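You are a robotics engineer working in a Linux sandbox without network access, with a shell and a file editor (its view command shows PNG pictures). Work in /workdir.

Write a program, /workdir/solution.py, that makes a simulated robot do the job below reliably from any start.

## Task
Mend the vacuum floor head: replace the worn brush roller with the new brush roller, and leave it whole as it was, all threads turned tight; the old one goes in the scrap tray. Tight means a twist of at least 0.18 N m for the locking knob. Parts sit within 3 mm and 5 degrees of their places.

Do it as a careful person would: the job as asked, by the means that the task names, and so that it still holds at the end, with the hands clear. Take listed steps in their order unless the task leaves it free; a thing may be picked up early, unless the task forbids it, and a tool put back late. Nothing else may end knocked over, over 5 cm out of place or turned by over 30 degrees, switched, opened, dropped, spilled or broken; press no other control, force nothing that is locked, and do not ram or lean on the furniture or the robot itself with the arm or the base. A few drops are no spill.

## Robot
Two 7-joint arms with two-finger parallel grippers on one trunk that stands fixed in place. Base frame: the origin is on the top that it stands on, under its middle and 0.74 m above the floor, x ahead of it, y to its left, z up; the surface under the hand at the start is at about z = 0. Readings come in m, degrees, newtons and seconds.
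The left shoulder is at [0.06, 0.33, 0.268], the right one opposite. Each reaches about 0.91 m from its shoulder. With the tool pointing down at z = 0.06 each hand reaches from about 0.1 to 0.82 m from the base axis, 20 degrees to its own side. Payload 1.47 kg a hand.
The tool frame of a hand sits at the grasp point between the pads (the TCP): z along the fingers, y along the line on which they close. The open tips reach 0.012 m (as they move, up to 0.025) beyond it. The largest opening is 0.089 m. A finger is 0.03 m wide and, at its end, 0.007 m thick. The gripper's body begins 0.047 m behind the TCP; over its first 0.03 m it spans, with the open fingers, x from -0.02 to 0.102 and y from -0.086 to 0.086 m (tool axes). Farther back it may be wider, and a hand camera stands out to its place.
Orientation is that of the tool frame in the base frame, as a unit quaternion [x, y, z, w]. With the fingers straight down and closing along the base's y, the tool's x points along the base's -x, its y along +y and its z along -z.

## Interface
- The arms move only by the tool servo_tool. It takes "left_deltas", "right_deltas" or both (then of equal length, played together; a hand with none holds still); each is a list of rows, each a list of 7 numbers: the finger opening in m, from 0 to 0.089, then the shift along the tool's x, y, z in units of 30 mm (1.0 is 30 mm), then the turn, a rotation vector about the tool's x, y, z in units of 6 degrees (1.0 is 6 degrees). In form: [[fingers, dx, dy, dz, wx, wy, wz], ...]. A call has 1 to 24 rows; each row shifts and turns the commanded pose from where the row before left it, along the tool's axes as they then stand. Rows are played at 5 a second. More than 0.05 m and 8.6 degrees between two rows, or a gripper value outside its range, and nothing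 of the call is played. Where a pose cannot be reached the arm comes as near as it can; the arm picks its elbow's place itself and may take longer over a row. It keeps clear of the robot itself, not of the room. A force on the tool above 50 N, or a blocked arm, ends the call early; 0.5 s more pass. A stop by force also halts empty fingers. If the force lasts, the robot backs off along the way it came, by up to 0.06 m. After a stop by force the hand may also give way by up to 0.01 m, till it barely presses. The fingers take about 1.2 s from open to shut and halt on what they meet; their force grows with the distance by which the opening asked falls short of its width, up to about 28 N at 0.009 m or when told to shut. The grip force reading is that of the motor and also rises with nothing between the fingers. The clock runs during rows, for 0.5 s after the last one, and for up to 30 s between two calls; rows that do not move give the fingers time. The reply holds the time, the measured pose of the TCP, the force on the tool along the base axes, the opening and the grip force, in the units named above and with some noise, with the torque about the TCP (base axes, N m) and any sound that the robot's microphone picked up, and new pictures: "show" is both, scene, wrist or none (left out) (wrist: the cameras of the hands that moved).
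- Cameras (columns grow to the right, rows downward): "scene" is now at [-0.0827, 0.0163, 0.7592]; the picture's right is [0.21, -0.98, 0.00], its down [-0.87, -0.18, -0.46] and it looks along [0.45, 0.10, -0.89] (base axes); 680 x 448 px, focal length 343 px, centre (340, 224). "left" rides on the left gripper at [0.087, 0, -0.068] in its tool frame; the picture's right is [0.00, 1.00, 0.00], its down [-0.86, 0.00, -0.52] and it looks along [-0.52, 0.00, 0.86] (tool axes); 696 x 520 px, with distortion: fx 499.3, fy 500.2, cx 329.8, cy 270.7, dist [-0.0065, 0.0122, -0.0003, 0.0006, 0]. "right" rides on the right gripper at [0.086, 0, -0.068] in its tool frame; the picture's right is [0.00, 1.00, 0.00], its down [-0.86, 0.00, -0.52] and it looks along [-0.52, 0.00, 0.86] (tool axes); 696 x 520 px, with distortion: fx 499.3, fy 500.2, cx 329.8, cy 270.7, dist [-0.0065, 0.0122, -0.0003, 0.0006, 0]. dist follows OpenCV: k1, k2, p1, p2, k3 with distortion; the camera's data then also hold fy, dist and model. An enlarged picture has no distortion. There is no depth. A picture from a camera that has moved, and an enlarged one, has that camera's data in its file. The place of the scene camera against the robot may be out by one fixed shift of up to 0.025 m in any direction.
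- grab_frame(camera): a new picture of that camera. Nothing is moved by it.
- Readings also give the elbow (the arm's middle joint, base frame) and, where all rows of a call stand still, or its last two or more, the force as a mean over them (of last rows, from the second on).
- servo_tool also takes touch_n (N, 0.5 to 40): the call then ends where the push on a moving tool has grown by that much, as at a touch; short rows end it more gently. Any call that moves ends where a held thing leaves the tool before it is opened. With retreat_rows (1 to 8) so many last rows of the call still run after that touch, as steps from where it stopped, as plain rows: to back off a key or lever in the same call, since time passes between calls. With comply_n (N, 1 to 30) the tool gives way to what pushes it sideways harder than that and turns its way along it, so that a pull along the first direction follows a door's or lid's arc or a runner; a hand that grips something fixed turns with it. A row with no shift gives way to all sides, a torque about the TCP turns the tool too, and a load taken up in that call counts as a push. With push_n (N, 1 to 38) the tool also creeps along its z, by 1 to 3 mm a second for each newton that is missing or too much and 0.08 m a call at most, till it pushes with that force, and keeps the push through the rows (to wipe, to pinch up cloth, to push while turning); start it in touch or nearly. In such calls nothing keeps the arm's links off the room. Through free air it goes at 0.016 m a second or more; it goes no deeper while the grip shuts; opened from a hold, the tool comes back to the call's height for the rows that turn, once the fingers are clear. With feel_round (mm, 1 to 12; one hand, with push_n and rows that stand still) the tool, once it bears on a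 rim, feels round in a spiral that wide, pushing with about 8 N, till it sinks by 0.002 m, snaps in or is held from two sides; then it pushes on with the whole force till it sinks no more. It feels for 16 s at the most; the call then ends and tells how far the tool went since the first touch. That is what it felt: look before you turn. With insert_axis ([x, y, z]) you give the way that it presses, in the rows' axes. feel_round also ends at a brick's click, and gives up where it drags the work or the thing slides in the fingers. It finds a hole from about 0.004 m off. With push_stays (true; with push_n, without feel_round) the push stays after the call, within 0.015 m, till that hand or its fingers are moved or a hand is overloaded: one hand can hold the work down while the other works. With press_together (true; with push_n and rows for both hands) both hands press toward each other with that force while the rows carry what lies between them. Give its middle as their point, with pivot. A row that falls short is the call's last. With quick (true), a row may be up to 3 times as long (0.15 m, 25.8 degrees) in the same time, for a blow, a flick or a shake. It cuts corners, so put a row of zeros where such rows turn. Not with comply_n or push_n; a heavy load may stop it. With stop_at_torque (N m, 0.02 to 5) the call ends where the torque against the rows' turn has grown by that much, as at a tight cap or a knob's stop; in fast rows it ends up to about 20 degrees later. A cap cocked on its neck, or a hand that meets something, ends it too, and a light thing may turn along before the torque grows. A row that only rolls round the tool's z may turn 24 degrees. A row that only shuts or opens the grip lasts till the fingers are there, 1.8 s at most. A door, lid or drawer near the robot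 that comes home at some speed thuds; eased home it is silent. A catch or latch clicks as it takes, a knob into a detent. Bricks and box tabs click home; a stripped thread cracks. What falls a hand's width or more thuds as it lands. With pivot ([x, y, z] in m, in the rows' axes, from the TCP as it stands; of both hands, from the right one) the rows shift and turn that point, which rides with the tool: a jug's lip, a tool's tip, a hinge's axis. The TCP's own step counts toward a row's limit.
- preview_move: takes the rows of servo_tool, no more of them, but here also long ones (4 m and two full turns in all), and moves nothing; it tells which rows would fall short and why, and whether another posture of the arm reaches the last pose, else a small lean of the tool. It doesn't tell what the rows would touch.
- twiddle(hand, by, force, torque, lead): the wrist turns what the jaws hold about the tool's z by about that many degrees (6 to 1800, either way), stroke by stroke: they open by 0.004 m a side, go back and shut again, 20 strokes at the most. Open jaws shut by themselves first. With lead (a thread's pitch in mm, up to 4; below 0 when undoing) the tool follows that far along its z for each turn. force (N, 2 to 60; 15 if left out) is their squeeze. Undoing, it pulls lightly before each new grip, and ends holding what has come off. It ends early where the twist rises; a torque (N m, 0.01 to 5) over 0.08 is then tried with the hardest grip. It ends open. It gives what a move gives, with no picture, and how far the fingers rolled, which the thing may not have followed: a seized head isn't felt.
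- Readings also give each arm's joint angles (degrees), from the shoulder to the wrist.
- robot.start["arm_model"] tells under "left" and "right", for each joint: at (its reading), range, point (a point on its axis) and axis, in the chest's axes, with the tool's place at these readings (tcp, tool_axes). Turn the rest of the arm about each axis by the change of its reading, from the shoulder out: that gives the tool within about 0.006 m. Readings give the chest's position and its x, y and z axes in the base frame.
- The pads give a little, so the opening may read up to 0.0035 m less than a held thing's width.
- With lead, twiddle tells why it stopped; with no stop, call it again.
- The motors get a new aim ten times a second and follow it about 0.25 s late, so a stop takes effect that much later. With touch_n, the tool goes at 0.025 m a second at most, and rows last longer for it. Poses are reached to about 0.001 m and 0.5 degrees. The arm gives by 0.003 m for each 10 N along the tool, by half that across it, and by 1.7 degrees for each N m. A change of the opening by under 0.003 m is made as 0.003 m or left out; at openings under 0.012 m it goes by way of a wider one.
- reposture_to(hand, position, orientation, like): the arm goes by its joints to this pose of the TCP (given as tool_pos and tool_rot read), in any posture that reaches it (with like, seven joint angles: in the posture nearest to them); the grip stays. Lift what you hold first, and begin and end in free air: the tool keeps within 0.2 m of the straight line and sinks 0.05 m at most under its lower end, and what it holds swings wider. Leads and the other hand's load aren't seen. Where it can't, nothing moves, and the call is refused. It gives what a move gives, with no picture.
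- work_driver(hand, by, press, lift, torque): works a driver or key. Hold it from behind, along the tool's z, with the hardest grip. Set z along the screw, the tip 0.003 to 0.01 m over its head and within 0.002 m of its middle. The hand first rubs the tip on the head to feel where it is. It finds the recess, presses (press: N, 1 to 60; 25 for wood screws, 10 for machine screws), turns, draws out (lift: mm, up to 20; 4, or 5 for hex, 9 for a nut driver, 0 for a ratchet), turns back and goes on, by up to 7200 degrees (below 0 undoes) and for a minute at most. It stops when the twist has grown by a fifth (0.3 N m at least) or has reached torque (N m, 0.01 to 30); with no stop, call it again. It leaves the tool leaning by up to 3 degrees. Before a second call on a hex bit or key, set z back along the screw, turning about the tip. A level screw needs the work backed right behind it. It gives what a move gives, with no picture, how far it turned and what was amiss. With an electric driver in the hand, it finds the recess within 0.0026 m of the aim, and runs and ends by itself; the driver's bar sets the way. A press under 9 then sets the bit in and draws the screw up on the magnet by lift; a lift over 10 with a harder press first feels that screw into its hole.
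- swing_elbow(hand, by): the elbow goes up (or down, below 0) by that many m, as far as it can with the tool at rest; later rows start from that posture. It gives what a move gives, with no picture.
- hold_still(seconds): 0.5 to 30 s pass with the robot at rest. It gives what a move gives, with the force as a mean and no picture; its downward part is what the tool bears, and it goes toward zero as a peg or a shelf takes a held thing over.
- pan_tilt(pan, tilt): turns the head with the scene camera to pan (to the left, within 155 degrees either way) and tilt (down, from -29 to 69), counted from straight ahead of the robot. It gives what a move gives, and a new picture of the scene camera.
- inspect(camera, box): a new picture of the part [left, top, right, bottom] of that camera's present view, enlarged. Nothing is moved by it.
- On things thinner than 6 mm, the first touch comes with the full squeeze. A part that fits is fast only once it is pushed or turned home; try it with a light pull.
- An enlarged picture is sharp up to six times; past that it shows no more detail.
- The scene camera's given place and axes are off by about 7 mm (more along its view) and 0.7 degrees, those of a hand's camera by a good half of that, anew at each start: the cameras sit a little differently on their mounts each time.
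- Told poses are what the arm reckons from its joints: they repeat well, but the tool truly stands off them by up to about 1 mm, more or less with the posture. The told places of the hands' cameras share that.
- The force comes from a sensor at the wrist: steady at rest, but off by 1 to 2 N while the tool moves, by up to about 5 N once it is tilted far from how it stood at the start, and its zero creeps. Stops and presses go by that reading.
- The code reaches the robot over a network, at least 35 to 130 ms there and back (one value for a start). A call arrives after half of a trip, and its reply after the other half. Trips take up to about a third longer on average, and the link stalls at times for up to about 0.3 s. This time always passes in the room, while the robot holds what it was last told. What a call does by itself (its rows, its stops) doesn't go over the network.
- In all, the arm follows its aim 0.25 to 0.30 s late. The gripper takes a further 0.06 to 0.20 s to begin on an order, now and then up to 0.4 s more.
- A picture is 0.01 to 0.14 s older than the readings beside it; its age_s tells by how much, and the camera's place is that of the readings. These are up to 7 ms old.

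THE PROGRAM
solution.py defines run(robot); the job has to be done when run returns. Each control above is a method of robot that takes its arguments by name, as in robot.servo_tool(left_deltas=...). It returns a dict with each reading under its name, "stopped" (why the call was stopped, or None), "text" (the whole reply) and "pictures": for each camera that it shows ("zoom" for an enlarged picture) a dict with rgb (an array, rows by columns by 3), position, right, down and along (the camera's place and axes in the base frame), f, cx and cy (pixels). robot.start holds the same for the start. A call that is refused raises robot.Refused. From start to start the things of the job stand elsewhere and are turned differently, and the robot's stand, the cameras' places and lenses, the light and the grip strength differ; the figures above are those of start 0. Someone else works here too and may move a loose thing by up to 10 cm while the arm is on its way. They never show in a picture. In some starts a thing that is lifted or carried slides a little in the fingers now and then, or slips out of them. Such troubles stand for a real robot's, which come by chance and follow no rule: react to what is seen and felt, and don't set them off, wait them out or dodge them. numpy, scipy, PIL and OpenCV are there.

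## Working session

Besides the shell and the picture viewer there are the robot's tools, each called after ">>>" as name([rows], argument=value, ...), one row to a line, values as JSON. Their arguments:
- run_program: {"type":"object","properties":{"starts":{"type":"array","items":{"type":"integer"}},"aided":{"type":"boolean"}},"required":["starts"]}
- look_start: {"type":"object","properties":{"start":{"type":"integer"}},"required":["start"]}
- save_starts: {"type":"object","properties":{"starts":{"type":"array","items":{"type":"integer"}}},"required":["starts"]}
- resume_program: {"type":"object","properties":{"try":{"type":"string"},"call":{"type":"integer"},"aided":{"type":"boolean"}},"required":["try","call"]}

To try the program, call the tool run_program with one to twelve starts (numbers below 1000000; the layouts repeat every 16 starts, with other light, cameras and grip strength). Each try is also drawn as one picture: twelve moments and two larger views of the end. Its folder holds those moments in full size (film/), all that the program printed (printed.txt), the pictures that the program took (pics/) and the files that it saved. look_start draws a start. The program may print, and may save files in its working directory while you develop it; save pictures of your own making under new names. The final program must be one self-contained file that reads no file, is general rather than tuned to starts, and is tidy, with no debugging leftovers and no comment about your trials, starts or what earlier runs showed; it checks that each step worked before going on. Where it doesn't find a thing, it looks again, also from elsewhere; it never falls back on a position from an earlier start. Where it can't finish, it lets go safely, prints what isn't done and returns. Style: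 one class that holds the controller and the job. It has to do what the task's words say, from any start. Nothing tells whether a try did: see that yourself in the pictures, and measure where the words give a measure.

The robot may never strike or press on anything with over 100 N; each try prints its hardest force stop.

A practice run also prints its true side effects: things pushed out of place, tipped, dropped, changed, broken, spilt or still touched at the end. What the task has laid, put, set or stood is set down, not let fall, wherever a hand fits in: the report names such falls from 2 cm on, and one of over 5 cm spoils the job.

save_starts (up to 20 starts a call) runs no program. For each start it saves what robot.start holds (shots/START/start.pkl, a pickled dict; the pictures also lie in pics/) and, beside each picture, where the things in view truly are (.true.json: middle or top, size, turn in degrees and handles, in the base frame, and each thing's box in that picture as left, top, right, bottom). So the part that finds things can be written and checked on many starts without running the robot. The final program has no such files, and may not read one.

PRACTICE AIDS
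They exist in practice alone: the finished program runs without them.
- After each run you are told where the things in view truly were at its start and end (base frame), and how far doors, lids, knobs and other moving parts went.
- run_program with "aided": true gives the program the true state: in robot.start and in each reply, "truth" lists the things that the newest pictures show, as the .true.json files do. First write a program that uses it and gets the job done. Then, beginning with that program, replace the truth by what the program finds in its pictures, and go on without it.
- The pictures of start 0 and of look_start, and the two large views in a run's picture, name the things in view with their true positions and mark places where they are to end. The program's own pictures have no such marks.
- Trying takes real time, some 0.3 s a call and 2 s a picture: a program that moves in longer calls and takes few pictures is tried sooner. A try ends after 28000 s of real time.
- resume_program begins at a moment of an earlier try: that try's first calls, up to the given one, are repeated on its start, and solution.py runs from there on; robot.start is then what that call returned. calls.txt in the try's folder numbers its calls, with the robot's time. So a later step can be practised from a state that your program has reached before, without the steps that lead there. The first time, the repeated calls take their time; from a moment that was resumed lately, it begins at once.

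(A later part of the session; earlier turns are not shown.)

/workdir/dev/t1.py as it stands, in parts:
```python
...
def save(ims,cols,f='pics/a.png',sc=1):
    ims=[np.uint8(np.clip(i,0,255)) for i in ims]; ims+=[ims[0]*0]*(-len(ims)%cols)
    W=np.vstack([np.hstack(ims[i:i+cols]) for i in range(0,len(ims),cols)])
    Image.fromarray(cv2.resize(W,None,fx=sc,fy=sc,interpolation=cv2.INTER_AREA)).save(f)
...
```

```bash
cd /workdir && cat > dev/place.py <<'EOF'
"""Rows: start; head, plate, knob, knob, roller at the start and at the end (x, y, z, yaw), as the run reports them."""
import sys, numpy as np
def loc(h, p):
    a = np.radians(h[3]); d = np.array(p[:2]) - h[:2]
    return np.array([d @ [np.cos(a), np.sin(a)], d @ [-np.sin(a), np.cos(a)], p[2] - h[2]])
rows = [[[float(v) for v in c.split()] for c in l.split('|')] for l in open(sys.argv[1]) if l.strip()]
NOM = dict(plate=(0, -33.4, 13), k1=(-50, 12.6, 15), k2=(50, 12.6, 15), roller=(0, -62.9, 2))
for (s,), h0, h, pl, k1, k2, ro in rows:
    e = [np.linalg.norm(loc(h, p) - NOM[n]) for n, p in zip(NOM, (pl, k1, k2, ro))]
    ang = [abs((p[3] - h[3] + 90) % 180 - 90) for p in (pl, ro)]
    print(int(s), 'off mm', np.round(e, 1), 'deg', ang, '| head moved %.0f mm %.0f deg' % (np.hypot(h[0]-h0[0], h[1]-h0[1]), abs(h[3]-h0[3])))
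EOF
cat > /tmp/e039.txt <<'EOF'
132|332 113 24 -100|330 113 24 -106|297 122 37 -106|355 158 39|328 62 39|270 130 26 -106
133|189 65 24 -86|185 67 24 -92|152 68 37 -92|199 116 39|196 17 39|123 70 26 -92
134|200 99 24 -66|196 99 24 -70|165 89 37 -70|191 150 39|225 56 39|138 77 26 110
135|234 79 24 -81|221 77 24 -90|188 76 37 -90|234 127 39|233 27 39|158 78 26 -90
136|313 -375 24 -55|315 -369 24 -63|285 -384 37 -63|303 -319 39|349 -408 39|258 -397 26 -63
137|250 99 24 -114|243 107 24 -127|216 128 37 -127|283 140 39|223 59 39|193 144 26 53
138|193 66 24 -86|193 69 24 -86|158 67 37 -86|201 120 39|209 20 39|130 64 26 94
139|309 67 24 -128|310 69 24 -131|284 91 37 -131|352 99 39|287 23 39|262 110 26 -131
140|248 191 24 -99|241 188 24 -104|208 197 37 -104|265 234 39|241 137 39|180 203 26 76
141|252 55 24 -127|248 59 24 -129|222 81 37 -130|289 90 39|226 13 39|200 99 26 51
142|257 61 24 -115|256 60 24 -117|227 75 37 -117|290 99 39|245 9 39|201 88 26 63
143|222 76 24 -84|209 75 24 -94|175 77 37 -94|224 124 39|218 24 39|146 79 26 86
EOF
python3 dev/place.py /tmp/e039.txt
```

```text
132 off mm [0.9 1.  0.6 0.6] deg [0.0, 0.0] | head moved 2 mm 6 deg
133 off mm [0.4 0.6 0.4 1.2] deg [0.0, 0.0] | head moved 4 mm 6 deg
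134 off mm [1.5 0.4 0.3 1.2] deg [0.0, 0.0] | head moved 4 mm 4 deg
135 off mm [1.1 0.4 0.6 1. ] deg [0.0, 0.0] | head moved 13 mm 9 deg
136 off mm [0.3 0.6 0.2 1.1] deg [0.0, 0.0] | head moved 6 mm 8 deg
137 off mm [1.  0.7 0.5 0.9] deg [0.0, 0.0] | head moved 11 mm 13 deg
138 off mm [1.7 1.1 0.1 0.7] deg [0.0, 0.0] | head moved 3 mm 0 deg
139 off mm [0.8 0.6 0.3 0.6] deg [0.0, 0.0] | head moved 2 mm 3 deg
140 off mm [1.1 0.6 0.6 0.2] deg [0.0, 0.0] | head moved 8 mm 5 deg
141 off mm [1.  0.3 0.9 1. ] deg [1.0, 0.0] | head moved 6 mm 2 deg
142 off mm [0.8 0.2 0.9 1.2] deg [0.0, 0.0] | head moved 1 mm 2 deg
143 off mm [0.8 1.1 0.3 0.5] deg [0.0, 0.0] | head moved 13 mm 10 deg
```

>>> run_program(starts=[128,129,130,131,1000,2013,3026,4039,5052,6065,7078,8091], aided=false)

```text
start 128: the program ran to its end; ended at 956 s after 573 calls; force stops 0; side effects: none; picture: runs/040_start128/film.png
truly, at the start (base frame, m): vacuum floor head middle [0.306, 0.059, 0.024], turned -137.0 degrees; new brush roller middle [0.344, 0.428, 0.018], turned -146.0 degrees; sole plate middle [0.284, 0.083, 0.037], turned -137.0 degrees; locking knob middle [0.352, 0.084, 0.039], turned -137.0 degrees; locking knob middle [0.278, 0.016, 0.039], turned -137.0 degrees; worn brush roller middle [0.264, 0.105, 0.026], turned -137.0 degrees; scrap tray top [0.4, -0.26, 0.004], turned -90.0 degrees; scrap tray middle [0.4, -0.26, 0.015], turned -90.0 degrees; brush rest middle [0.412, 0.333, 0.013], turned -84.0 degrees; leaflet middle [0.655, 0.117, 0.133], turned -90.0 degrees; wheel wax tin lid middle [0.41, -0.42, 0.027], turned -90.0 degrees; wheel wax tin middle [0.41, -0.42, 0.013], turned -90.0 degrees; motor filters box middle [0.43, 0.64, 0.07],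 turned -78.0 degrees
truly, at the end (base frame, m): vacuum floor head middle [0.3, 0.062, 0.024], turned -141.0 degrees; new brush roller middle [0.261, 0.112, 0.026], turned 39.0 degrees; sole plate middle [0.279, 0.09, 0.037], turned -141.0 degrees; locking knob middle [0.347, 0.084, 0.039], turned 133.0 degrees; locking knob middle [0.268, 0.022, 0.039], turned -56.0 degrees; worn brush roller middle [0.4, -0.265, 0.022], turned 180.0 degrees; scrap tray top [0.4, -0.26, 0.004], turned -90.0 degrees; motor filters box middle [0.43, 0.64, 0.07], turned -78.0 degrees; wheel wax tin lid middle [0.41, -0.42, 0.027], turned -90.0 degrees; wheel wax tin middle [0.41, -0.42, 0.013], turned -90.0 degrees; brush rest middle [0.412, 0.333, 0.013], turned -84.0 degrees
The floor head is mended.

start 129: the program ran to its end; ended at 1087 s after 660 calls; force stops 0; side effects: none; picture: runs/040_start129/film.png
truly, at the start (base frame, m): vacuum floor head middle [0.396, 0.097, 0.024], turned -99.0 degrees; new brush roller middle [0.239, 0.385, 0.024], turned 102.0 degrees; sole plate middle [0.363, 0.102, 0.037], turned -99.0 degrees; locking knob middle [0.416, 0.145, 0.039], turned -99.0 degrees; locking knob middle [0.401, 0.046, 0.039], turned -99.0 degrees; worn brush roller middle [0.334, 0.107, 0.026], turned -99.0 degrees; scrap tray top [0.4, -0.26, 0.004], turned -90.0 degrees; scrap tray middle [0.4, -0.26, 0.015], turned -90.0 degrees; brush rest middle [0.266, 0.317, 0.013], turned -91.0 degrees; leaflet middle [0.66, 0.199, 0.133], turned -91.0 degrees; wheel wax tin lid middle [0.41, -0.42, 0.027], turned -90.0 degrees; wheel wax tin middle [0.41, -0.42, 0.013], turned -90.0 degrees; motor filters box middle [0.43, 0.64, 0.07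], turned -78.0 degrees
truly, at the end (base frame, m): vacuum floor head middle [0.392, 0.1, 0.024], turned -102.0 degrees; new brush roller middle [0.33, 0.112, 0.026], turned -102.0 degrees; sole plate middle [0.358, 0.107, 0.037], turned -102.0 degrees; locking knob middle [0.414, 0.146, 0.039], turned 28.0 degrees; locking knob middle [0.393, 0.048, 0.039], turned -160.0 degrees; worn brush roller middle [0.4, -0.246, 0.022], turned 180.0 degrees; scrap tray top [0.4, -0.26, 0.004], turned -90.0 degrees; motor filters box middle [0.43, 0.64, 0.07], turned -78.0 degrees; wheel wax tin lid middle [0.41, -0.42, 0.027], turned -90.0 degrees; wheel wax tin middle [0.41, -0.42, 0.013], turned -90.0 degrees
While trying to put the worn roller in the scrap tray: the worn brush roller doesn't sit in its place
While trying to lay the new roller in its seats: the new brush roller slipped out of the fingers
While trying to put the sole plate back: the sole plate slipped out of the fingers
While trying to screw the first locking knob on tight: the first locking knob slipped out of the fingers
The floor head is mended.

start 130: the program ran to its end; ended at 966 s after 603 calls; force stops 0; side effects: none; picture: runs/040_start130/film.png
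truly, at the start (base frame, m): vacuum floor head middle [0.301, 0.09, 0.024], turned -133.0 degrees; new brush roller middle [0.37, 0.495, 0.018], turned -154.0 degrees; sole plate middle [0.277, 0.113, 0.037], turned -133.0 degrees; locking knob middle [0.345, 0.118, 0.039], turned -133.0 degrees; locking knob middle [0.276, 0.045, 0.039], turned -133.0 degrees; worn brush roller middle [0.255, 0.133, 0.026], turned -133.0 degrees; scrap tray top [0.4, -0.26, 0.004], turned -90.0 degrees; leaflet middle [0.61, 0.039, 0.133], turned -86.0 degrees; motor filters box middle [0.43, 0.64, 0.07], turned -78.0 degrees; brush rest middle [0.39, 0.335, 0.013], turned -90.0 degrees; scrap tray middle [0.4, -0.26, 0.015], turned -90.0 degrees
truly, at the end (base frame, m): vacuum floor head middle [0.296, 0.087, 0.024], turned -132.0 degrees; new brush roller middle [0.248, 0.128, 0.026], turned -131.0 degrees; sole plate middle [0.271, 0.109, 0.037], turned -132.0 degrees; locking knob middle [0.338, 0.116, 0.039], turned 87.0 degrees; locking knob middle [0.272, 0.041, 0.039], turned -96.0 degrees; worn brush roller middle [0.4, -0.265, 0.022], turned 180.0 degrees; scrap tray top [0.4, -0.26, 0.004], turned -90.0 degrees; motor filters box middle [0.43, 0.64, 0.07], turned -78.0 degrees; wheel wax tin lid middle [0.41, -0.42, 0.027], turned -90.0 degrees; wheel wax tin middle [0.41, -0.42, 0.013], turned -90.0 degrees; brush rest middle [0.39, 0.335, 0.013], turned -90.0 degrees
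While trying to put the sole plate back: the sole plate slipped out of the fingers
The floor head is mended.

start 131: the program ran to its end; ended at 1082 s after 649 calls; force stops 0; side effects: none; picture: runs/040_start131/film.png
truly, at the start (base frame, m): vacuum floor head middle [0.308, 0.078, 0.024], turned -128.0 degrees; new brush roller middle [0.211, 0.454, 0.018], turned 170.0 degrees; sole plate middle [0.282, 0.099, 0.037], turned -128.0 degrees; locking knob middle [0.349, 0.11, 0.039], turned -128.0 degrees; locking knob middle [0.287, 0.031, 0.039], turned -128.0 degrees; worn brush roller middle [0.258, 0.117, 0.026], turned -128.0 degrees; scrap tray top [0.35, -0.26, 0.004], turned -90.0 degrees; brush rest middle [0.34, 0.335, 0.013], turned -90.0 degrees; leaflet middle [0.622, 0.147, 0.133], turned -90.0 degrees; scrap tray middle [0.35, -0.26, 0.015], turned -90.0 degrees; motor filters box middle [0.38, 0.64, 0.07], turned -78.0 degrees
truly, at the end (base frame, m): vacuum floor head middle [0.309, 0.079, 0.024], turned -131.0 degrees; new brush roller middle [0.263, 0.119, 0.026], turned 49.0 degrees; sole plate middle [0.284, 0.1, 0.037], turned -131.0 degrees; locking knob middle [0.352, 0.108, 0.039], turned -41.0 degrees; locking knob middle [0.286, 0.033, 0.039], turned 73.0 degrees; worn brush roller middle [0.35, -0.263, 0.022], turned -180.0 degrees; scrap tray top [0.35, -0.26, 0.004], turned -90.0 degrees; motor filters box middle [0.38, 0.64, 0.07], turned -78.0 degrees; wheel wax tin lid middle [0.36, -0.42, 0.027], turned -90.0 degrees; wheel wax tin middle [0.36, -0.42, 0.013], turned -90.0 degrees; brush rest middle [0.34, 0.335, 0.013], turned -90.0 degrees
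While trying to lay the new roller in its seats: the new brush roller doesn't sit in its place
While trying to put the sole plate back: the sole plate slipped out of the fingers
While trying to put the sole plate back: the sole plate isn't where it was
The floor head is mended.

start 1000: the program ran to its end; ended at 879 s after 501 calls; force stops 0; side effects: none; picture: runs/040_start1000/film.png
truly, at the start (base frame, m): vacuum floor head middle [0.313, -0.375, 0.024], turned -55.0 degrees; new brush roller middle [0.241, 0.099, 0.022], turned 84.0 degrees; sole plate middle [0.285, -0.394, 0.037], turned -55.0 degrees; locking knob middle [0.294, -0.327, 0.039], turned -55.0 degrees; locking knob middle [0.352, -0.409, 0.039], turned -55.0 degrees; worn brush roller middle [0.261, -0.411, 0.026], turned -55.0 degrees; scrap tray top [0.35, -0.61, 0.004], turned -90.0 degrees; brush rest middle [0.275, 0.002, 0.013], turned -60.0 degrees; wheel wax tin lid middle [0.36, -0.77, 0.027], turned -90.0 degrees; leaflet middle [0.585, -0.307, 0.133], turned -91.0 degrees; motor filters box middle [0.38, 0.29, 0.07], turned -78.0 degrees; wheel wax tin middle [0.36, -0.77, 0.013], turned -90.0 degrees; scrap tray middle [0.35, -0.61, 0.015], turned -90.0 degrees
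truly, at the end (base frame, m): vacuum floor head middle [0.305, -0.373, 0.024], turned -68.0 degrees; new brush roller middle [0.247, -0.396, 0.026], turned -68.0 degrees; sole plate middle [0.274, -0.385, 0.037], turned -68.0 degrees; locking knob middle [0.298, -0.322, 0.039], turned 82.0 degrees; locking knob middle [0.336, -0.414, 0.039], turned -69.0 degrees; worn brush roller middle [0.351, -0.614, 0.022], turned 0.0 degrees; scrap tray top [0.35, -0.61, 0.004], turned -90.0 degrees; motor filters box middle [0.38, 0.29, 0.07], turned -78.0 degrees; leaflet middle [0.585, -0.307, 0.133], turned -91.0 degrees; scrap tray middle [0.35, -0.61, 0.015], turned -90.0 degrees
The floor head is mended.

start 2013: the program ran to its end; ended at 1040 s after 603 calls; force stops 0; side effects: none; picture: runs/040_start2013/film.png
truly, at the start (base frame, m): vacuum floor head middle [0.252, 0.055, 0.024], turned -127.0 degrees; new brush roller middle [0.432, 0.421, 0.024], turned -81.0 degrees; sole plate middle [0.225, 0.075, 0.037], turned -127.0 degrees; locking knob middle [0.292, 0.087, 0.039], turned -127.0 degrees; locking knob middle [0.232, 0.007, 0.039], turned -127.0 degrees; worn brush roller middle [0.201, 0.092, 0.026], turned -127.0 degrees; scrap tray top [0.4, -0.26, 0.004], turned -90.0 degrees; leaflet middle [0.557, 0.028, 0.133], turned -94.0 degrees; scrap tray middle [0.4, -0.26, 0.015], turned -90.0 degrees; brush rest middle [0.422, 0.351, 0.013], turned -107.0 degrees; wheel wax tin lid middle [0.41, -0.42, 0.027], turned -90.0 degrees; wheel wax tin middle [0.41, -0.42, 0.013], turned -90.0 degrees
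truly, at the end (base frame, m): vacuum floor head middle [0.255, 0.059, 0.024], turned -126.0 degrees; new brush roller middle [0.204, 0.096, 0.026], turned 54.0 degrees; sole plate middle [0.228, 0.079, 0.037], turned -126.0 degrees; locking knob middle [0.294, 0.092, 0.039], turned 27.0 degrees; locking knob middle [0.236, 0.011, 0.039], turned -33.0 degrees; worn brush roller middle [0.4, -0.264, 0.022], turned -180.0 degrees; scrap tray top [0.4, -0.26, 0.004], turned -90.0 degrees; motor filters box middle [0.43, 0.64, 0.07], turned -78.0 degrees; wheel wax tin lid middle [0.41, -0.42, 0.027], turned -90.0 degrees; wheel wax tin middle [0.41, -0.42, 0.013], turned -90.0 degrees; brush rest middle [0.422, 0.351, 0.013], turned -107.0 degrees
While trying to take off the sole plate: the spot isn't free
The floor head is mended.

start 3026: the program ran to its end; ended at 991 s after 629 calls; force stops 0; side effects: none; picture: runs/040_start3026/film.png
truly, at the start (base frame, m): vacuum floor head middle [0.301, 0.09, 0.024], turned -133.0 degrees; new brush roller middle [0.37, 0.495, 0.018], turned -154.0 degrees; sole plate middle [0.277, 0.113, 0.037], turned -133.0 degrees; locking knob middle [0.345, 0.118, 0.039], turned -133.0 degrees; locking knob middle [0.276, 0.045, 0.039], turned -133.0 degrees; worn brush roller middle [0.255, 0.133, 0.026], turned -133.0 degrees; scrap tray top [0.4, -0.26, 0.004], turned -90.0 degrees; brush rest middle [0.39, 0.335, 0.013], turned -90.0 degrees; leaflet middle [0.61, 0.039, 0.133], turned -86.0 degrees; motor filters box middle [0.43, 0.64, 0.07], turned -78.0 degrees; scrap tray middle [0.4, -0.26, 0.015], turned -90.0 degrees
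truly, at the end (base frame, m): vacuum floor head middle [0.301, 0.088, 0.024], turned -137.0 degrees; new brush roller middle [0.258, 0.133, 0.026], turned -137.0 degrees; sole plate middle [0.279, 0.113, 0.037], turned -137.0 degrees; locking knob middle [0.346, 0.113, 0.039], turned 79.0 degrees; locking knob middle [0.273, 0.045, 0.039], turned -112.0 degrees; worn brush roller middle [0.401, -0.256, 0.022], turned -180.0 degrees; scrap tray top [0.4, -0.26, 0.004], turned -90.0 degrees; motor filters box middle [0.43, 0.64, 0.07], turned -78.0 degrees; wheel wax tin lid middle [0.41, -0.42, 0.027], turned -90.0 degrees; wheel wax tin middle [0.41, -0.42, 0.013], turned -90.0 degrees; brush rest middle [0.39, 0.335, 0.013], turned -90.0 degrees
While trying to lay the new roller in its seats: the new brush roller isn't where it was
The floor head is mended.

start 4039: the program ran to its end; ended at 992 s after 587 calls; force stops 0; side effects: none; picture: runs/040_start4039/film.png
truly, at the start (base frame, m): vacuum floor head middle [0.234, 0.079, 0.024], turned -81.0 degrees; new brush roller middle [0.371, 0.403, 0.023], turned -113.0 degrees; sole plate middle [0.201, 0.074, 0.037], turned -81.0 degrees; locking knob middle [0.238, 0.131, 0.039], turned -81.0 degrees; locking knob middle [0.255, 0.032, 0.039], turned -81.0 degrees; worn brush roller middle [0.172, 0.069, 0.026], turned -81.0 degrees; scrap tray top [0.3, -0.26, 0.004], turned -90.0 degrees; leaflet middle [0.56, 0.085, 0.133], turned -87.0 degrees; brush rest middle [0.296, 0.337, 0.013], turned -101.0 degrees; scrap tray middle [0.3, -0.26, 0.015], turned -90.0 degrees; motor filters box middle [0.33, 0.64, 0.07], turned -78.0 degrees
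truly, at the end (base frame, m): vacuum floor head middle [0.231, 0.08, 0.024], turned -91.0 degrees; new brush roller middle [0.169, 0.082, 0.026], turned -91.0 degrees; sole plate middle [0.197, 0.08, 0.037], turned -91.0 degrees; locking knob middle [0.244, 0.13, 0.039], turned 105.0 degrees; locking knob middle [0.243, 0.03, 0.039], turned -7.0 degrees; worn brush roller middle [0.3, -0.265, 0.022], turned 0.0 degrees; scrap tray top [0.3, -0.26, 0.004], turned -90.0 degrees; motor filters box middle [0.33, 0.64, 0.07], turned -78.0 degrees; wheel wax tin lid middle [0.31, -0.42, 0.027], turned -90.0 degrees; wheel wax tin middle [0.31, -0.42, 0.013], turned -90.0 degrees; brush rest middle [0.297, 0.337, 0.013], turned -101.0 degrees
The floor head is mended.

start 5052: the program ran to its end; ended at 1093 s after 696 calls; force stops 0; side effects: none; picture: runs/040_start5052/film.png
truly, at the start (base frame, m): vacuum floor head middle [0.248, 0.191, 0.024], turned -99.0 degrees; new brush roller middle [0.416, 0.541, 0.021], turned -167.0 degrees; sole plate middle [0.215, 0.196, 0.037], turned -99.0 degrees; locking knob middle [0.268, 0.238, 0.039], turned -99.0 degrees; locking knob middle [0.252, 0.139, 0.039], turned -99.0 degrees; worn brush roller middle [0.185, 0.201, 0.026], turned -99.0 degrees; scrap tray top [0.43, 0.115, 0.004], turned 180.0 degrees; brush rest middle [0.358, 0.456, 0.013], turned -104.0 degrees; motor filters box middle [0.43, 0.74, 0.07], turned -78.0 degrees; scrap tray middle [0.43, 0.115, 0.015], turned 180.0 degrees; leaflet middle [0.627, 0.239, 0.133], turned -83.0 degrees
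truly, at the end (base frame, m): vacuum floor head middle [0.244, 0.191, 0.024], turned -98.0 degrees; new brush roller middle [0.182, 0.2, 0.026], turned 82.0 degrees; sole plate middle [0.21, 0.196, 0.037], turned -98.0 degrees; locking knob middle [0.263, 0.239, 0.039], turned -35.0 degrees; locking knob middle [0.25, 0.14, 0.039], turned 133.0 degrees; worn brush roller middle [0.434, 0.114, 0.022], turned -90.0 degrees; scrap tray top [0.43, 0.115, 0.004], turned 180.0 degrees; brush rest middle [0.358, 0.456, 0.013], turned -104.0 degrees; wheel wax tin lid middle [0.41, -0.32, 0.027], turned -90.0 degrees; wheel wax tin middle [0.41, -0.32, 0.013], turned -90.0 degrees; motor filters box middle [0.43, 0.74, 0.07], turned -78.0 degrees
While trying to put the worn roller in the scrap tray: the worn brush roller doesn't sit in its place
While trying to put the sole plate back: the sole plate slipped out of the fingers
While trying to put the sole plate back: the sole plate slipped out of the fingers
The floor head is mended.

start 6065: the program ran to its end; ended at 1028 s after 629 calls; force stops 0; side effects: none; picture: runs/040_start6065/film.png
truly, at the start (base frame, m): vacuum floor head middle [0.396, 0.097, 0.024], turned -99.0 degrees; new brush roller middle [0.239, 0.385, 0.024], turned 102.0 degrees; sole plate middle [0.363, 0.102, 0.037], turned -99.0 degrees; locking knob middle [0.416, 0.145, 0.039], turned -99.0 degrees; locking knob middle [0.401, 0.046, 0.039], turned -99.0 degrees; worn brush roller middle [0.334, 0.107, 0.026], turned -99.0 degrees; scrap tray top [0.4, -0.26, 0.004], turned -90.0 degrees; scrap tray middle [0.4, -0.26, 0.015], turned -90.0 degrees; brush rest middle [0.266, 0.317, 0.013], turned -91.0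 degrees; leaflet middle [0.66, 0.199, 0.133], turned -91.0 degrees; wheel wax tin lid middle [0.41, -0.42, 0.027], turned -90.0 degrees; wheel wax tin middle [0.41, -0.42, 0.013], turned -90.0 degrees
truly, at the end (base frame, m): vacuum floor head middle [0.386, 0.101, 0.024], turned -103.0 degrees; new brush roller middle [0.325, 0.115, 0.026], turned -104.0 degrees; sole plate middle [0.354, 0.109, 0.037], turned -103.0 degrees; locking knob middle [0.41, 0.146, 0.039], turned 26.0 degrees; locking knob middle [0.387, 0.049, 0.039], turned -12.0 degrees; worn brush roller middle [0.4, -0.254, 0.022], turned 180.0 degrees; scrap tray top [0.4, -0.26, 0.004], turned -90.0 degrees; motor filters box middle [0.43, 0.64, 0.07], turned -78.0 degrees; wheel wax tin lid middle [0.41, -0.42, 0.027], turned -90.0 degrees; wheel wax tin middle [0.41, -0.42, 0.013], turned -90.0 degrees
While trying to lay the new roller in its seats: the new brush roller slipped out of the fingers
While trying to put the sole plate back: the sole plate isn't where it was
The floor head is mended.

start 7078: the program ran to its end; ended at 889 s after 558 calls; force stops 0; side effects: none; picture: runs/040_start7078/film.png
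truly, at the start (base frame, m): vacuum floor head middle [0.2, 0.099, 0.024], turned -66.0 degrees; new brush roller middle [0.341, 0.471, 0.018], turned 148.0 degrees; sole plate middle [0.17, 0.085, 0.037], turned -66.0 degrees; locking knob middle [0.191, 0.15, 0.039], turned -66.0 degrees; locking knob middle [0.232, 0.059, 0.039], turned -66.0 degrees; worn brush roller middle [0.143, 0.073, 0.026], turned -66.0 degrees; scrap tray top [0.3, -0.26, 0.004], turned -90.0 degrees; leaflet middle [0.574, 0.087, 0.133], turned -89.0 degrees; brush rest middle [0.29, 0.335, 0.013], turned -90.0 degrees; motor filters box middle [0.33, 0.64, 0.07], turned -78.0 degrees; scrap tray middle [0.3, -0.26, 0.015], turned -90.0 degrees
truly, at the end (base frame, m): vacuum floor head middle [0.192, 0.09, 0.024], turned -70.0 degrees; new brush roller middle [0.134, 0.068, 0.026], turned 110.0 degrees; sole plate middle [0.161, 0.078, 0.037], turned -70.0 degrees; locking knob middle [0.187, 0.141, 0.039], turned 144.0 degrees; locking knob middle [0.221, 0.047, 0.039], turned 10.0 degrees; worn brush roller middle [0.3, -0.256, 0.022], turned 0.0 degrees; scrap tray top [0.3, -0.26, 0.004], turned -90.0 degrees; motor filters box middle [0.33, 0.64, 0.07], turned -78.0 degrees; wheel wax tin lid middle [0.31, -0.42, 0.027], turned -90.0 degrees; wheel wax tin middle [0.31, -0.42, 0.013], turned -90.0 degrees; brush rest middle [0.29, 0.335, 0.013], turned -90.0 degrees
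The floor head is mended.

start 8091: the program ran to its end; ended at 1054 s after 652 calls; force stops 0; side effects: none; picture: runs/040_start8091/film.png
truly, at the start (base frame, m): vacuum floor head middle [0.309, 0.067, 0.024], turned -128.0 degrees; new brush roller middle [0.296, 0.47, 0.018], turned 5.0 degrees; sole plate middle [0.283, 0.087, 0.037], turned -128.0 degrees; locking knob middle [0.35, 0.098, 0.039], turned -128.0 degrees; locking knob middle [0.288, 0.02, 0.039], turned -128.0 degrees; worn brush roller middle [0.26, 0.106, 0.026], turned -128.0 degrees; scrap tray top [0.4, -0.26, 0.004], turned -90.0 degrees; leaflet middle [0.577, 0.02, 0.133], turned -90.0 degrees; brush rest middle [0.39, 0.335, 0.013], turned -90.0 degrees; scrap tray middle [0.4, -0.26, 0.015], turned -90.0 degrees; motor filters box middle [0.43, 0.64, 0.07], turned -78.0 degrees
truly, at the end (base frame, m): vacuum floor head middle [0.311, 0.067, 0.024], turned -135.0 degrees; new brush roller middle [0.267, 0.111, 0.026], turned -135.0 degrees; sole plate middle [0.288, 0.09, 0.037], turned -135.0 degrees; locking knob middle [0.355, 0.093, 0.039], turned 126.0 degrees; locking knob middle [0.285, 0.022, 0.039], turned 68.0 degrees; worn brush roller middle [0.4, -0.255, 0.022], turned -180.0 degrees; scrap tray top [0.4, -0.26, 0.004], turned -90.0 degrees; motor filters box middle [0.43, 0.64, 0.07], turned -78.0 degrees; wheel wax tin lid middle [0.41, -0.42, 0.027], turned -90.0 degrees; wheel wax tin middle [0.41, -0.42, 0.013], turned -90.0 degrees; brush rest middle [0.39, 0.335, 0.013], turned -90.0 degrees
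While trying to lay the new roller in its seats: the new brush roller doesn't sit in its place
While trying to put the sole plate back: the sole plate slipped out of the fingers
The floor head is mended.
```

```bash
cd /workdir && cat > /tmp/e040.txt <<'EOF'
128|306 59 24 -137|300 62 24 -141|279 90 37 -141|347 84 39|268 22 39|261 112 26 39
129|396 97 24 -99|392 100 24 -102|358 107 37 -102|414 146 39|393 48 39|330 112 26 -102
130|301 90 24 -133|296 87 24 -132|271 109 37 -132|338 116 39|272 41 39|248 128 26 -131
131|308 78 24 -128|309 79 24 -131|284 100 37 -131|352 108 39|286 33 39|263 119 26 49
1000|313 -375 24 -55|305 -373 24 -68|274 -385 37 -68|298 -322 39|336 -414 39|247 -396 26 -68
2013|252 55 24 -127|255 59 24 -126|228 79 37 -126|294 92 39|236 11 39|204 96 26 54
3026|301 90 24 -133|301 88 24 -137|279 113 37 -137|346 113 39|273 45 39|258 133 26 -137
4039|234 79 24 -81|231 80 24 -91|197 80 37 -91|244 130 39|243 30 39|169 82 26 -91
5052|248 191 24 -99|244 191 24 -98|210 196 37 -98|263 239 39|250 140 39|182 200 26 82
6065|396 97 24 -99|386 101 24 -103|354 109 37 -103|410 146 39|387 49 39|325 115 26 -104
7078|200 99 24 -66|192 90 24 -70|161 78 37 -70|187 141 39|221 47 39|134 68 26 110
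8091|309 67 24 -128|311 67 24 -135|288 90 37 -135|355 93 39|285 22 39|267 111 26 -135
EOF
python3 dev/place.py /tmp/e040.txt; ls runs/040_start2013/pics | grep png | tr '\n' ' '; echo; ls runs/040_start5052/pics | grep png | tr '\n' ' '
```

```text
128 off mm [2.  0.4 1.7 1.3] deg [0.0, 0.0] | head moved 7 mm 4 deg
129 off mm [1.3 0.8 1.  1.2] deg [0.0, 0.0] | head moved 5 mm 3 deg
130 off mm [0.4 0.9 0.4 1.7] deg [0.0, 1.0] | head moved 6 mm 1 deg
131 off mm [0.9 0.8 0.3 1.9] deg [0.0, 0.0] | head moved 1 mm 3 deg
1000 off mm [0.5 0.1 0.9 0.6] deg [0.0, 0.0] | head moved 8 mm 13 deg
2013 off mm [0.4 0.6 0.2 0.1] deg [0.0, 0.0] | head moved 5 mm 1 deg
3026 off mm [1.  0.2 0.3 1. ] deg [0.0, 0.0] | head moved 2 mm 4 deg
4039 off mm [0.8 0.5 0.3 1.3] deg [0.0, 0.0] | head moved 3 mm 10 deg
5052 off mm [1.  0.5 0.6 0.4] deg [0.0, 0.0] | head moved 4 mm 1 deg
6065 off mm [0.7 1.  0.4 0.3] deg [0.0, 1.0] | head moved 11 mm 4 deg
7078 off mm [0.7 0.4 0.3 1.2] deg [0.0, 0.0] | head moved 12 mm 4 deg
8091 off mm [0.9 0.5 0.9 0.7] deg [0.0, 0.0] | head moved 2 mm 7 deg
000_left.png 000_right.png 000_scene.png 012_right.png 025_left.png 032_left.png 038_left.png 046_right.png 051_right.png 069_left.png 075_left.png 081_left.png 086_left.png 106_right.png 111_right.png 118_right.png 123_right.png 129_right.png 131_right.png 134_right.png 202_right.png 219_right.png 221_right.png 224_right.png 288_right.png 312_left.png 315_left.png 318_left.png 327_left.png 335_left.png 344_left.png 346_left.png 350_left.png 359_left.png 380_right.png 382_right.png 385_right.png 399_right.png 406_right.png 423_left.png 425_left.png 428_left.png 438_left.png 445_left.png 451_left.png 453_left.png 457_left.png 467_left.png 474_left.png 490_right.png 492_right.png 495_right.png 502_right.png 560_right.png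 575_left.png 577_left.png 580_left.png 592_left.png 654_left.png 
000_left.png 000_right.png 000_scene.png 012_right.png 027_left.png 033_left.png 039_left.png 047_right.png 052_right.png 068_left.png 074_left.png 080_left.png 087_left.png 108_right.png 115_right.png 120_right.png 126_right.png 133_right.png 135_right.png 139_right.png 213_right.png 229_right.png 231_right.png 235_right.png 304_right.png 318_right.png 320_right.png 323_right.png 331_right.png 352_left.png 355_left.png 358_left.png 365_left.png 373_left.png 380_left.png 385_left.png 398_left.png 400_left.png 403_left.png 414_left.png 422_left.png 438_right.png 440_right.png 443_right.png 465_left.png 469_left.png 492_right.png 494_right.png 497_right.png 519_left.png 523_left.png 547_right.png 549_right.png 552_right.png 560_right.png 568_right.png 576_right.png 578_right.png 581_right.png 588_right.png 652_right.png 657_right.png 659_right.png 662_right.png 676_right.png 746_right.png 
```

View /workdir/runs/040_start5052/film.png

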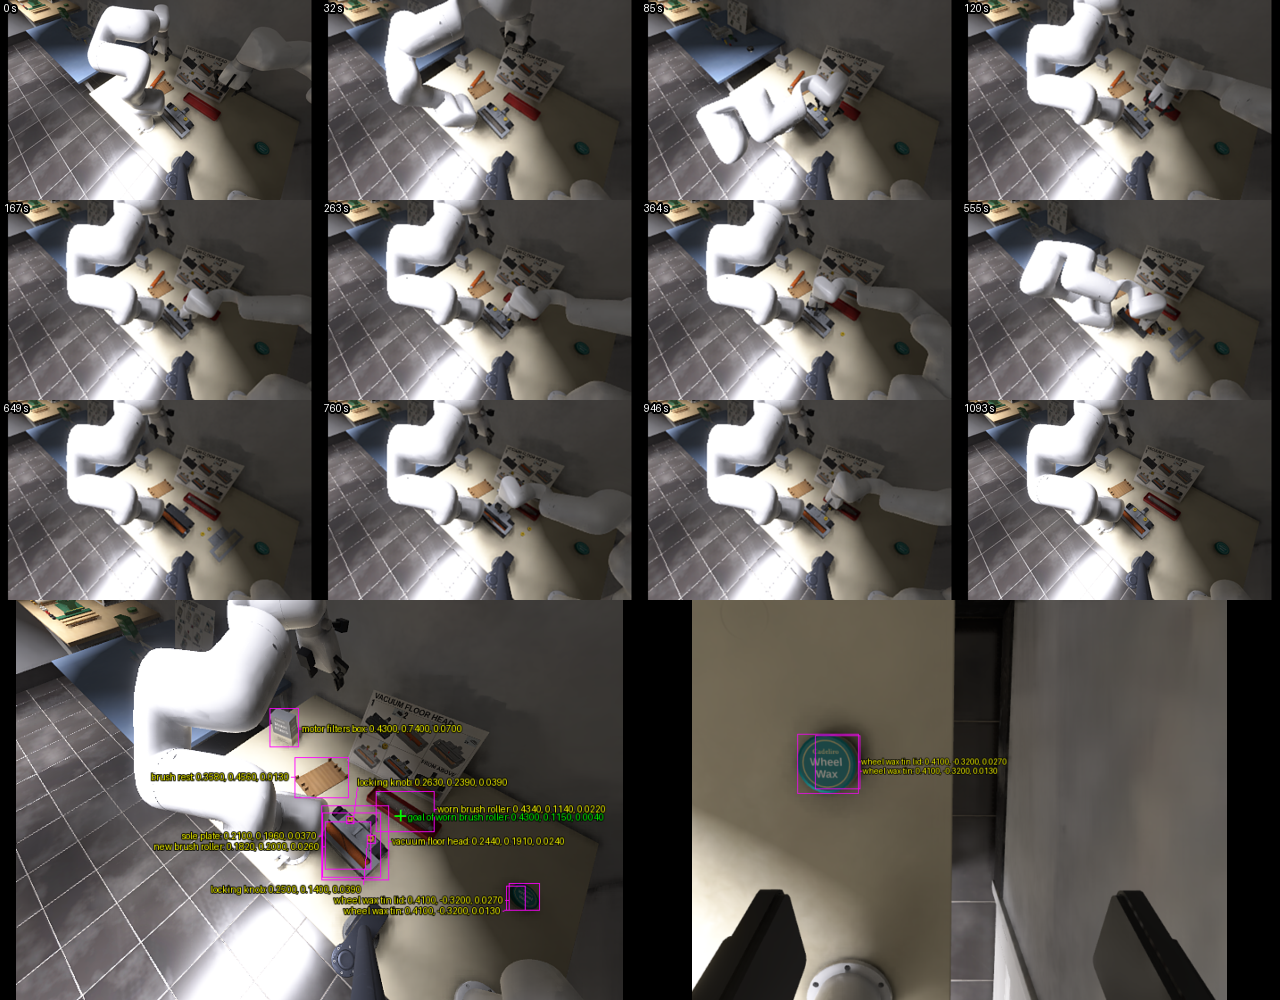

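```bash
cd /workdir && for s in 129 131 8091; do echo $s; ls runs/040_start$s/pics | grep png | tr '\n' ' '; echo; done
python3 - <<'EOF'
from PIL import Image, ImageDraw
items=[("2013","327_left"),("2013","335_left"),("2013","344_left"),("5052","373_left"),("5052","380_left"),("5052","385_left")]
W,H=520,388
im=Image.new("RGB",(3*W,2*H))
for i,(s,n) in enumerate(items):
    p=Image.open(f"runs/040_start{s}/pics/{n}.png").convert("RGB").resize((W,H))
    ImageDraw.Draw(p).text((4,4),f"{s} {n}",fill=(255,255,0))
    im.paste(p,(i%3*W,i//3*H))
im.save("/tmp/retry.png")
EOF
```

```text
129
000_left.png 000_right.png 000_scene.png 011_right.png 024_left.png 030_left.png 036_left.png 045_right.png 050_right.png 068_left.png 074_left.png 083_left.png 089_left.png 110_right.png 115_right.png 121_right.png 126_right.png 150_left.png 152_left.png 156_left.png 223_left.png 245_left.png 247_left.png 250_left.png 310_left.png 322_left.png 324_left.png 327_left.png 336_left.png 361_right.png 363_right.png 367_right.png 376_right.png 386_right.png 391_right.png 395_right.png 408_left.png 410_left.png 413_left.png 422_left.png 426_left.png 433_left.png 435_left.png 438_left.png 449_left.png 456_left.png 461_left.png 463_left.png 466_left.png 476_left.png 480_left.png 483_left.png 485_left.png 488_left.png 495_left.png 503_left.png 521_right.png 523_right.png 527_right.png 535_right.png 538_right.png 545_right.png 547_right.png 550_right.png 557_right.png 625_right.png 639_left.png 641_left.png 644_left.png 650_left.png 714_left.png 
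131
000_left.png 000_right.png 000_scene.png 010_right.png 024_left.png 030_left.png 036_left.png 045_right.png 050_right.png 069_left.png 075_left.png 081_left.png 087_left.png 109_right.png 114_right.png 120_right.png 124_right.png 130_right.png 132_right.png 136_right.png 203_right.png 220_right.png 222_right.png 226_right.png 299_right.png 319_left.png 321_left.png 325_left.png 335_left.png 356_right.png 358_right.png 362_right.png 371_right.png 378_right.png 390_left.png 392_left.png 395_left.png 405_left.png 412_left.png 430_right.png 434_right.png 449_left.png 452_left.png 455_left.png 466_left.png 470_left.png 477_left.png 479_left.png 487_left.png 493_left.png 501_left.png 503_left.png 506_left.png 518_left.png 527_left.png 532_left.png 534_left.png 537_left.png 547_left.png 609_left.png 624_right.png 626_right.png 629_right.png 641_right.png 700_right.png 
8091
000_left.png 000_right.png 000_scene.png 012_right.png 026_left.png 033_left.png 039_left.png 047_right.png 052_right.png 069_left.png 076_left.png 083_left.png 089_left.png 111_right.png 116_right.png 122_right.png 128_right.png 134_right.png 136_right.png 140_right.png 209_right.png 225_right.png 227_right.png 231_right.png 304_right.png 325_left.png 327_left.png 331_left.png 341_left.png 364_right.png 366_right.png 369_right.png 380_right.png 388_right.png 405_left.png 407_left.png 410_left.png 421_left.png 429_left.png 449_right.png 455_right.png 473_left.png 476_left.png 479_left.png 492_left.png 499_left.png 504_left.png 506_left.png 509_left.png 519_left.png 526_left.png 532_left.png 534_left.png 537_left.png 547_left.png 609_left.png 626_right.png 628_right.png 631_right.png 638_right.png 701_right.png 
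```

View /tmp/retry.png

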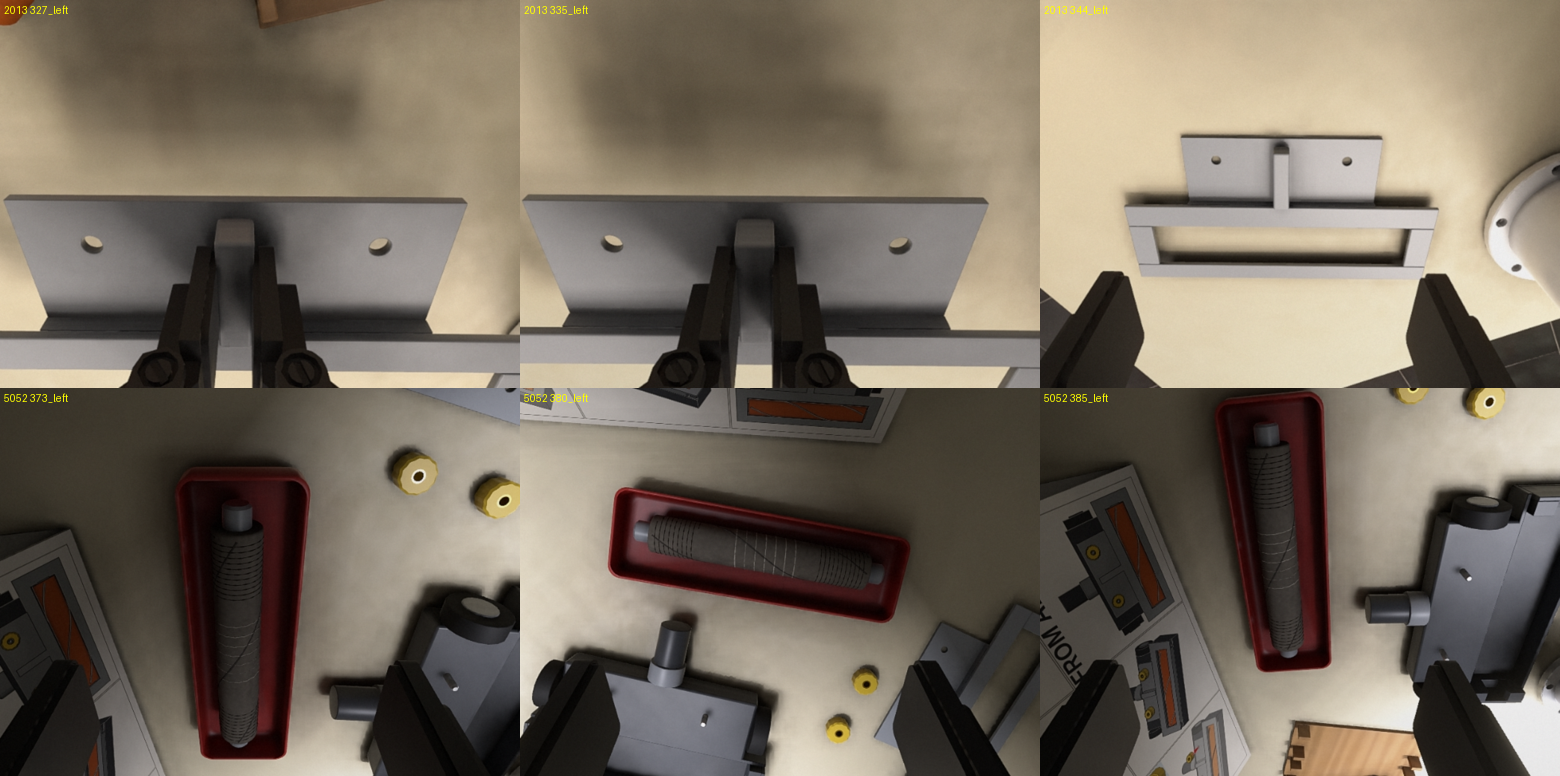

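```bash
cd /workdir && cmp solution.py runs/040_start8091/solution.py && cmp solution.py runs/039_start132/solution.py && echo "solution.py is the version that was tried" && grep -l "The floor head is mended" runs/039_*/printed.txt runs/040_*/printed.txt | wc -l && grep -l "slipped out" runs/039_*/printed.txt runs/040_*/printed.txt | wc -l && cat runs/039_*/printed.txt runs/040_*/printed.txt | grep -o "the [a-z ]* slipped out" | sort | uniq -c
```

```text
solution.py is the version that was tried
24
8
      1 the first locking knob slipped out
      3 the new brush roller slipped out
      1 the second locking knob slipped out
      7 the sole plate slipped out
```

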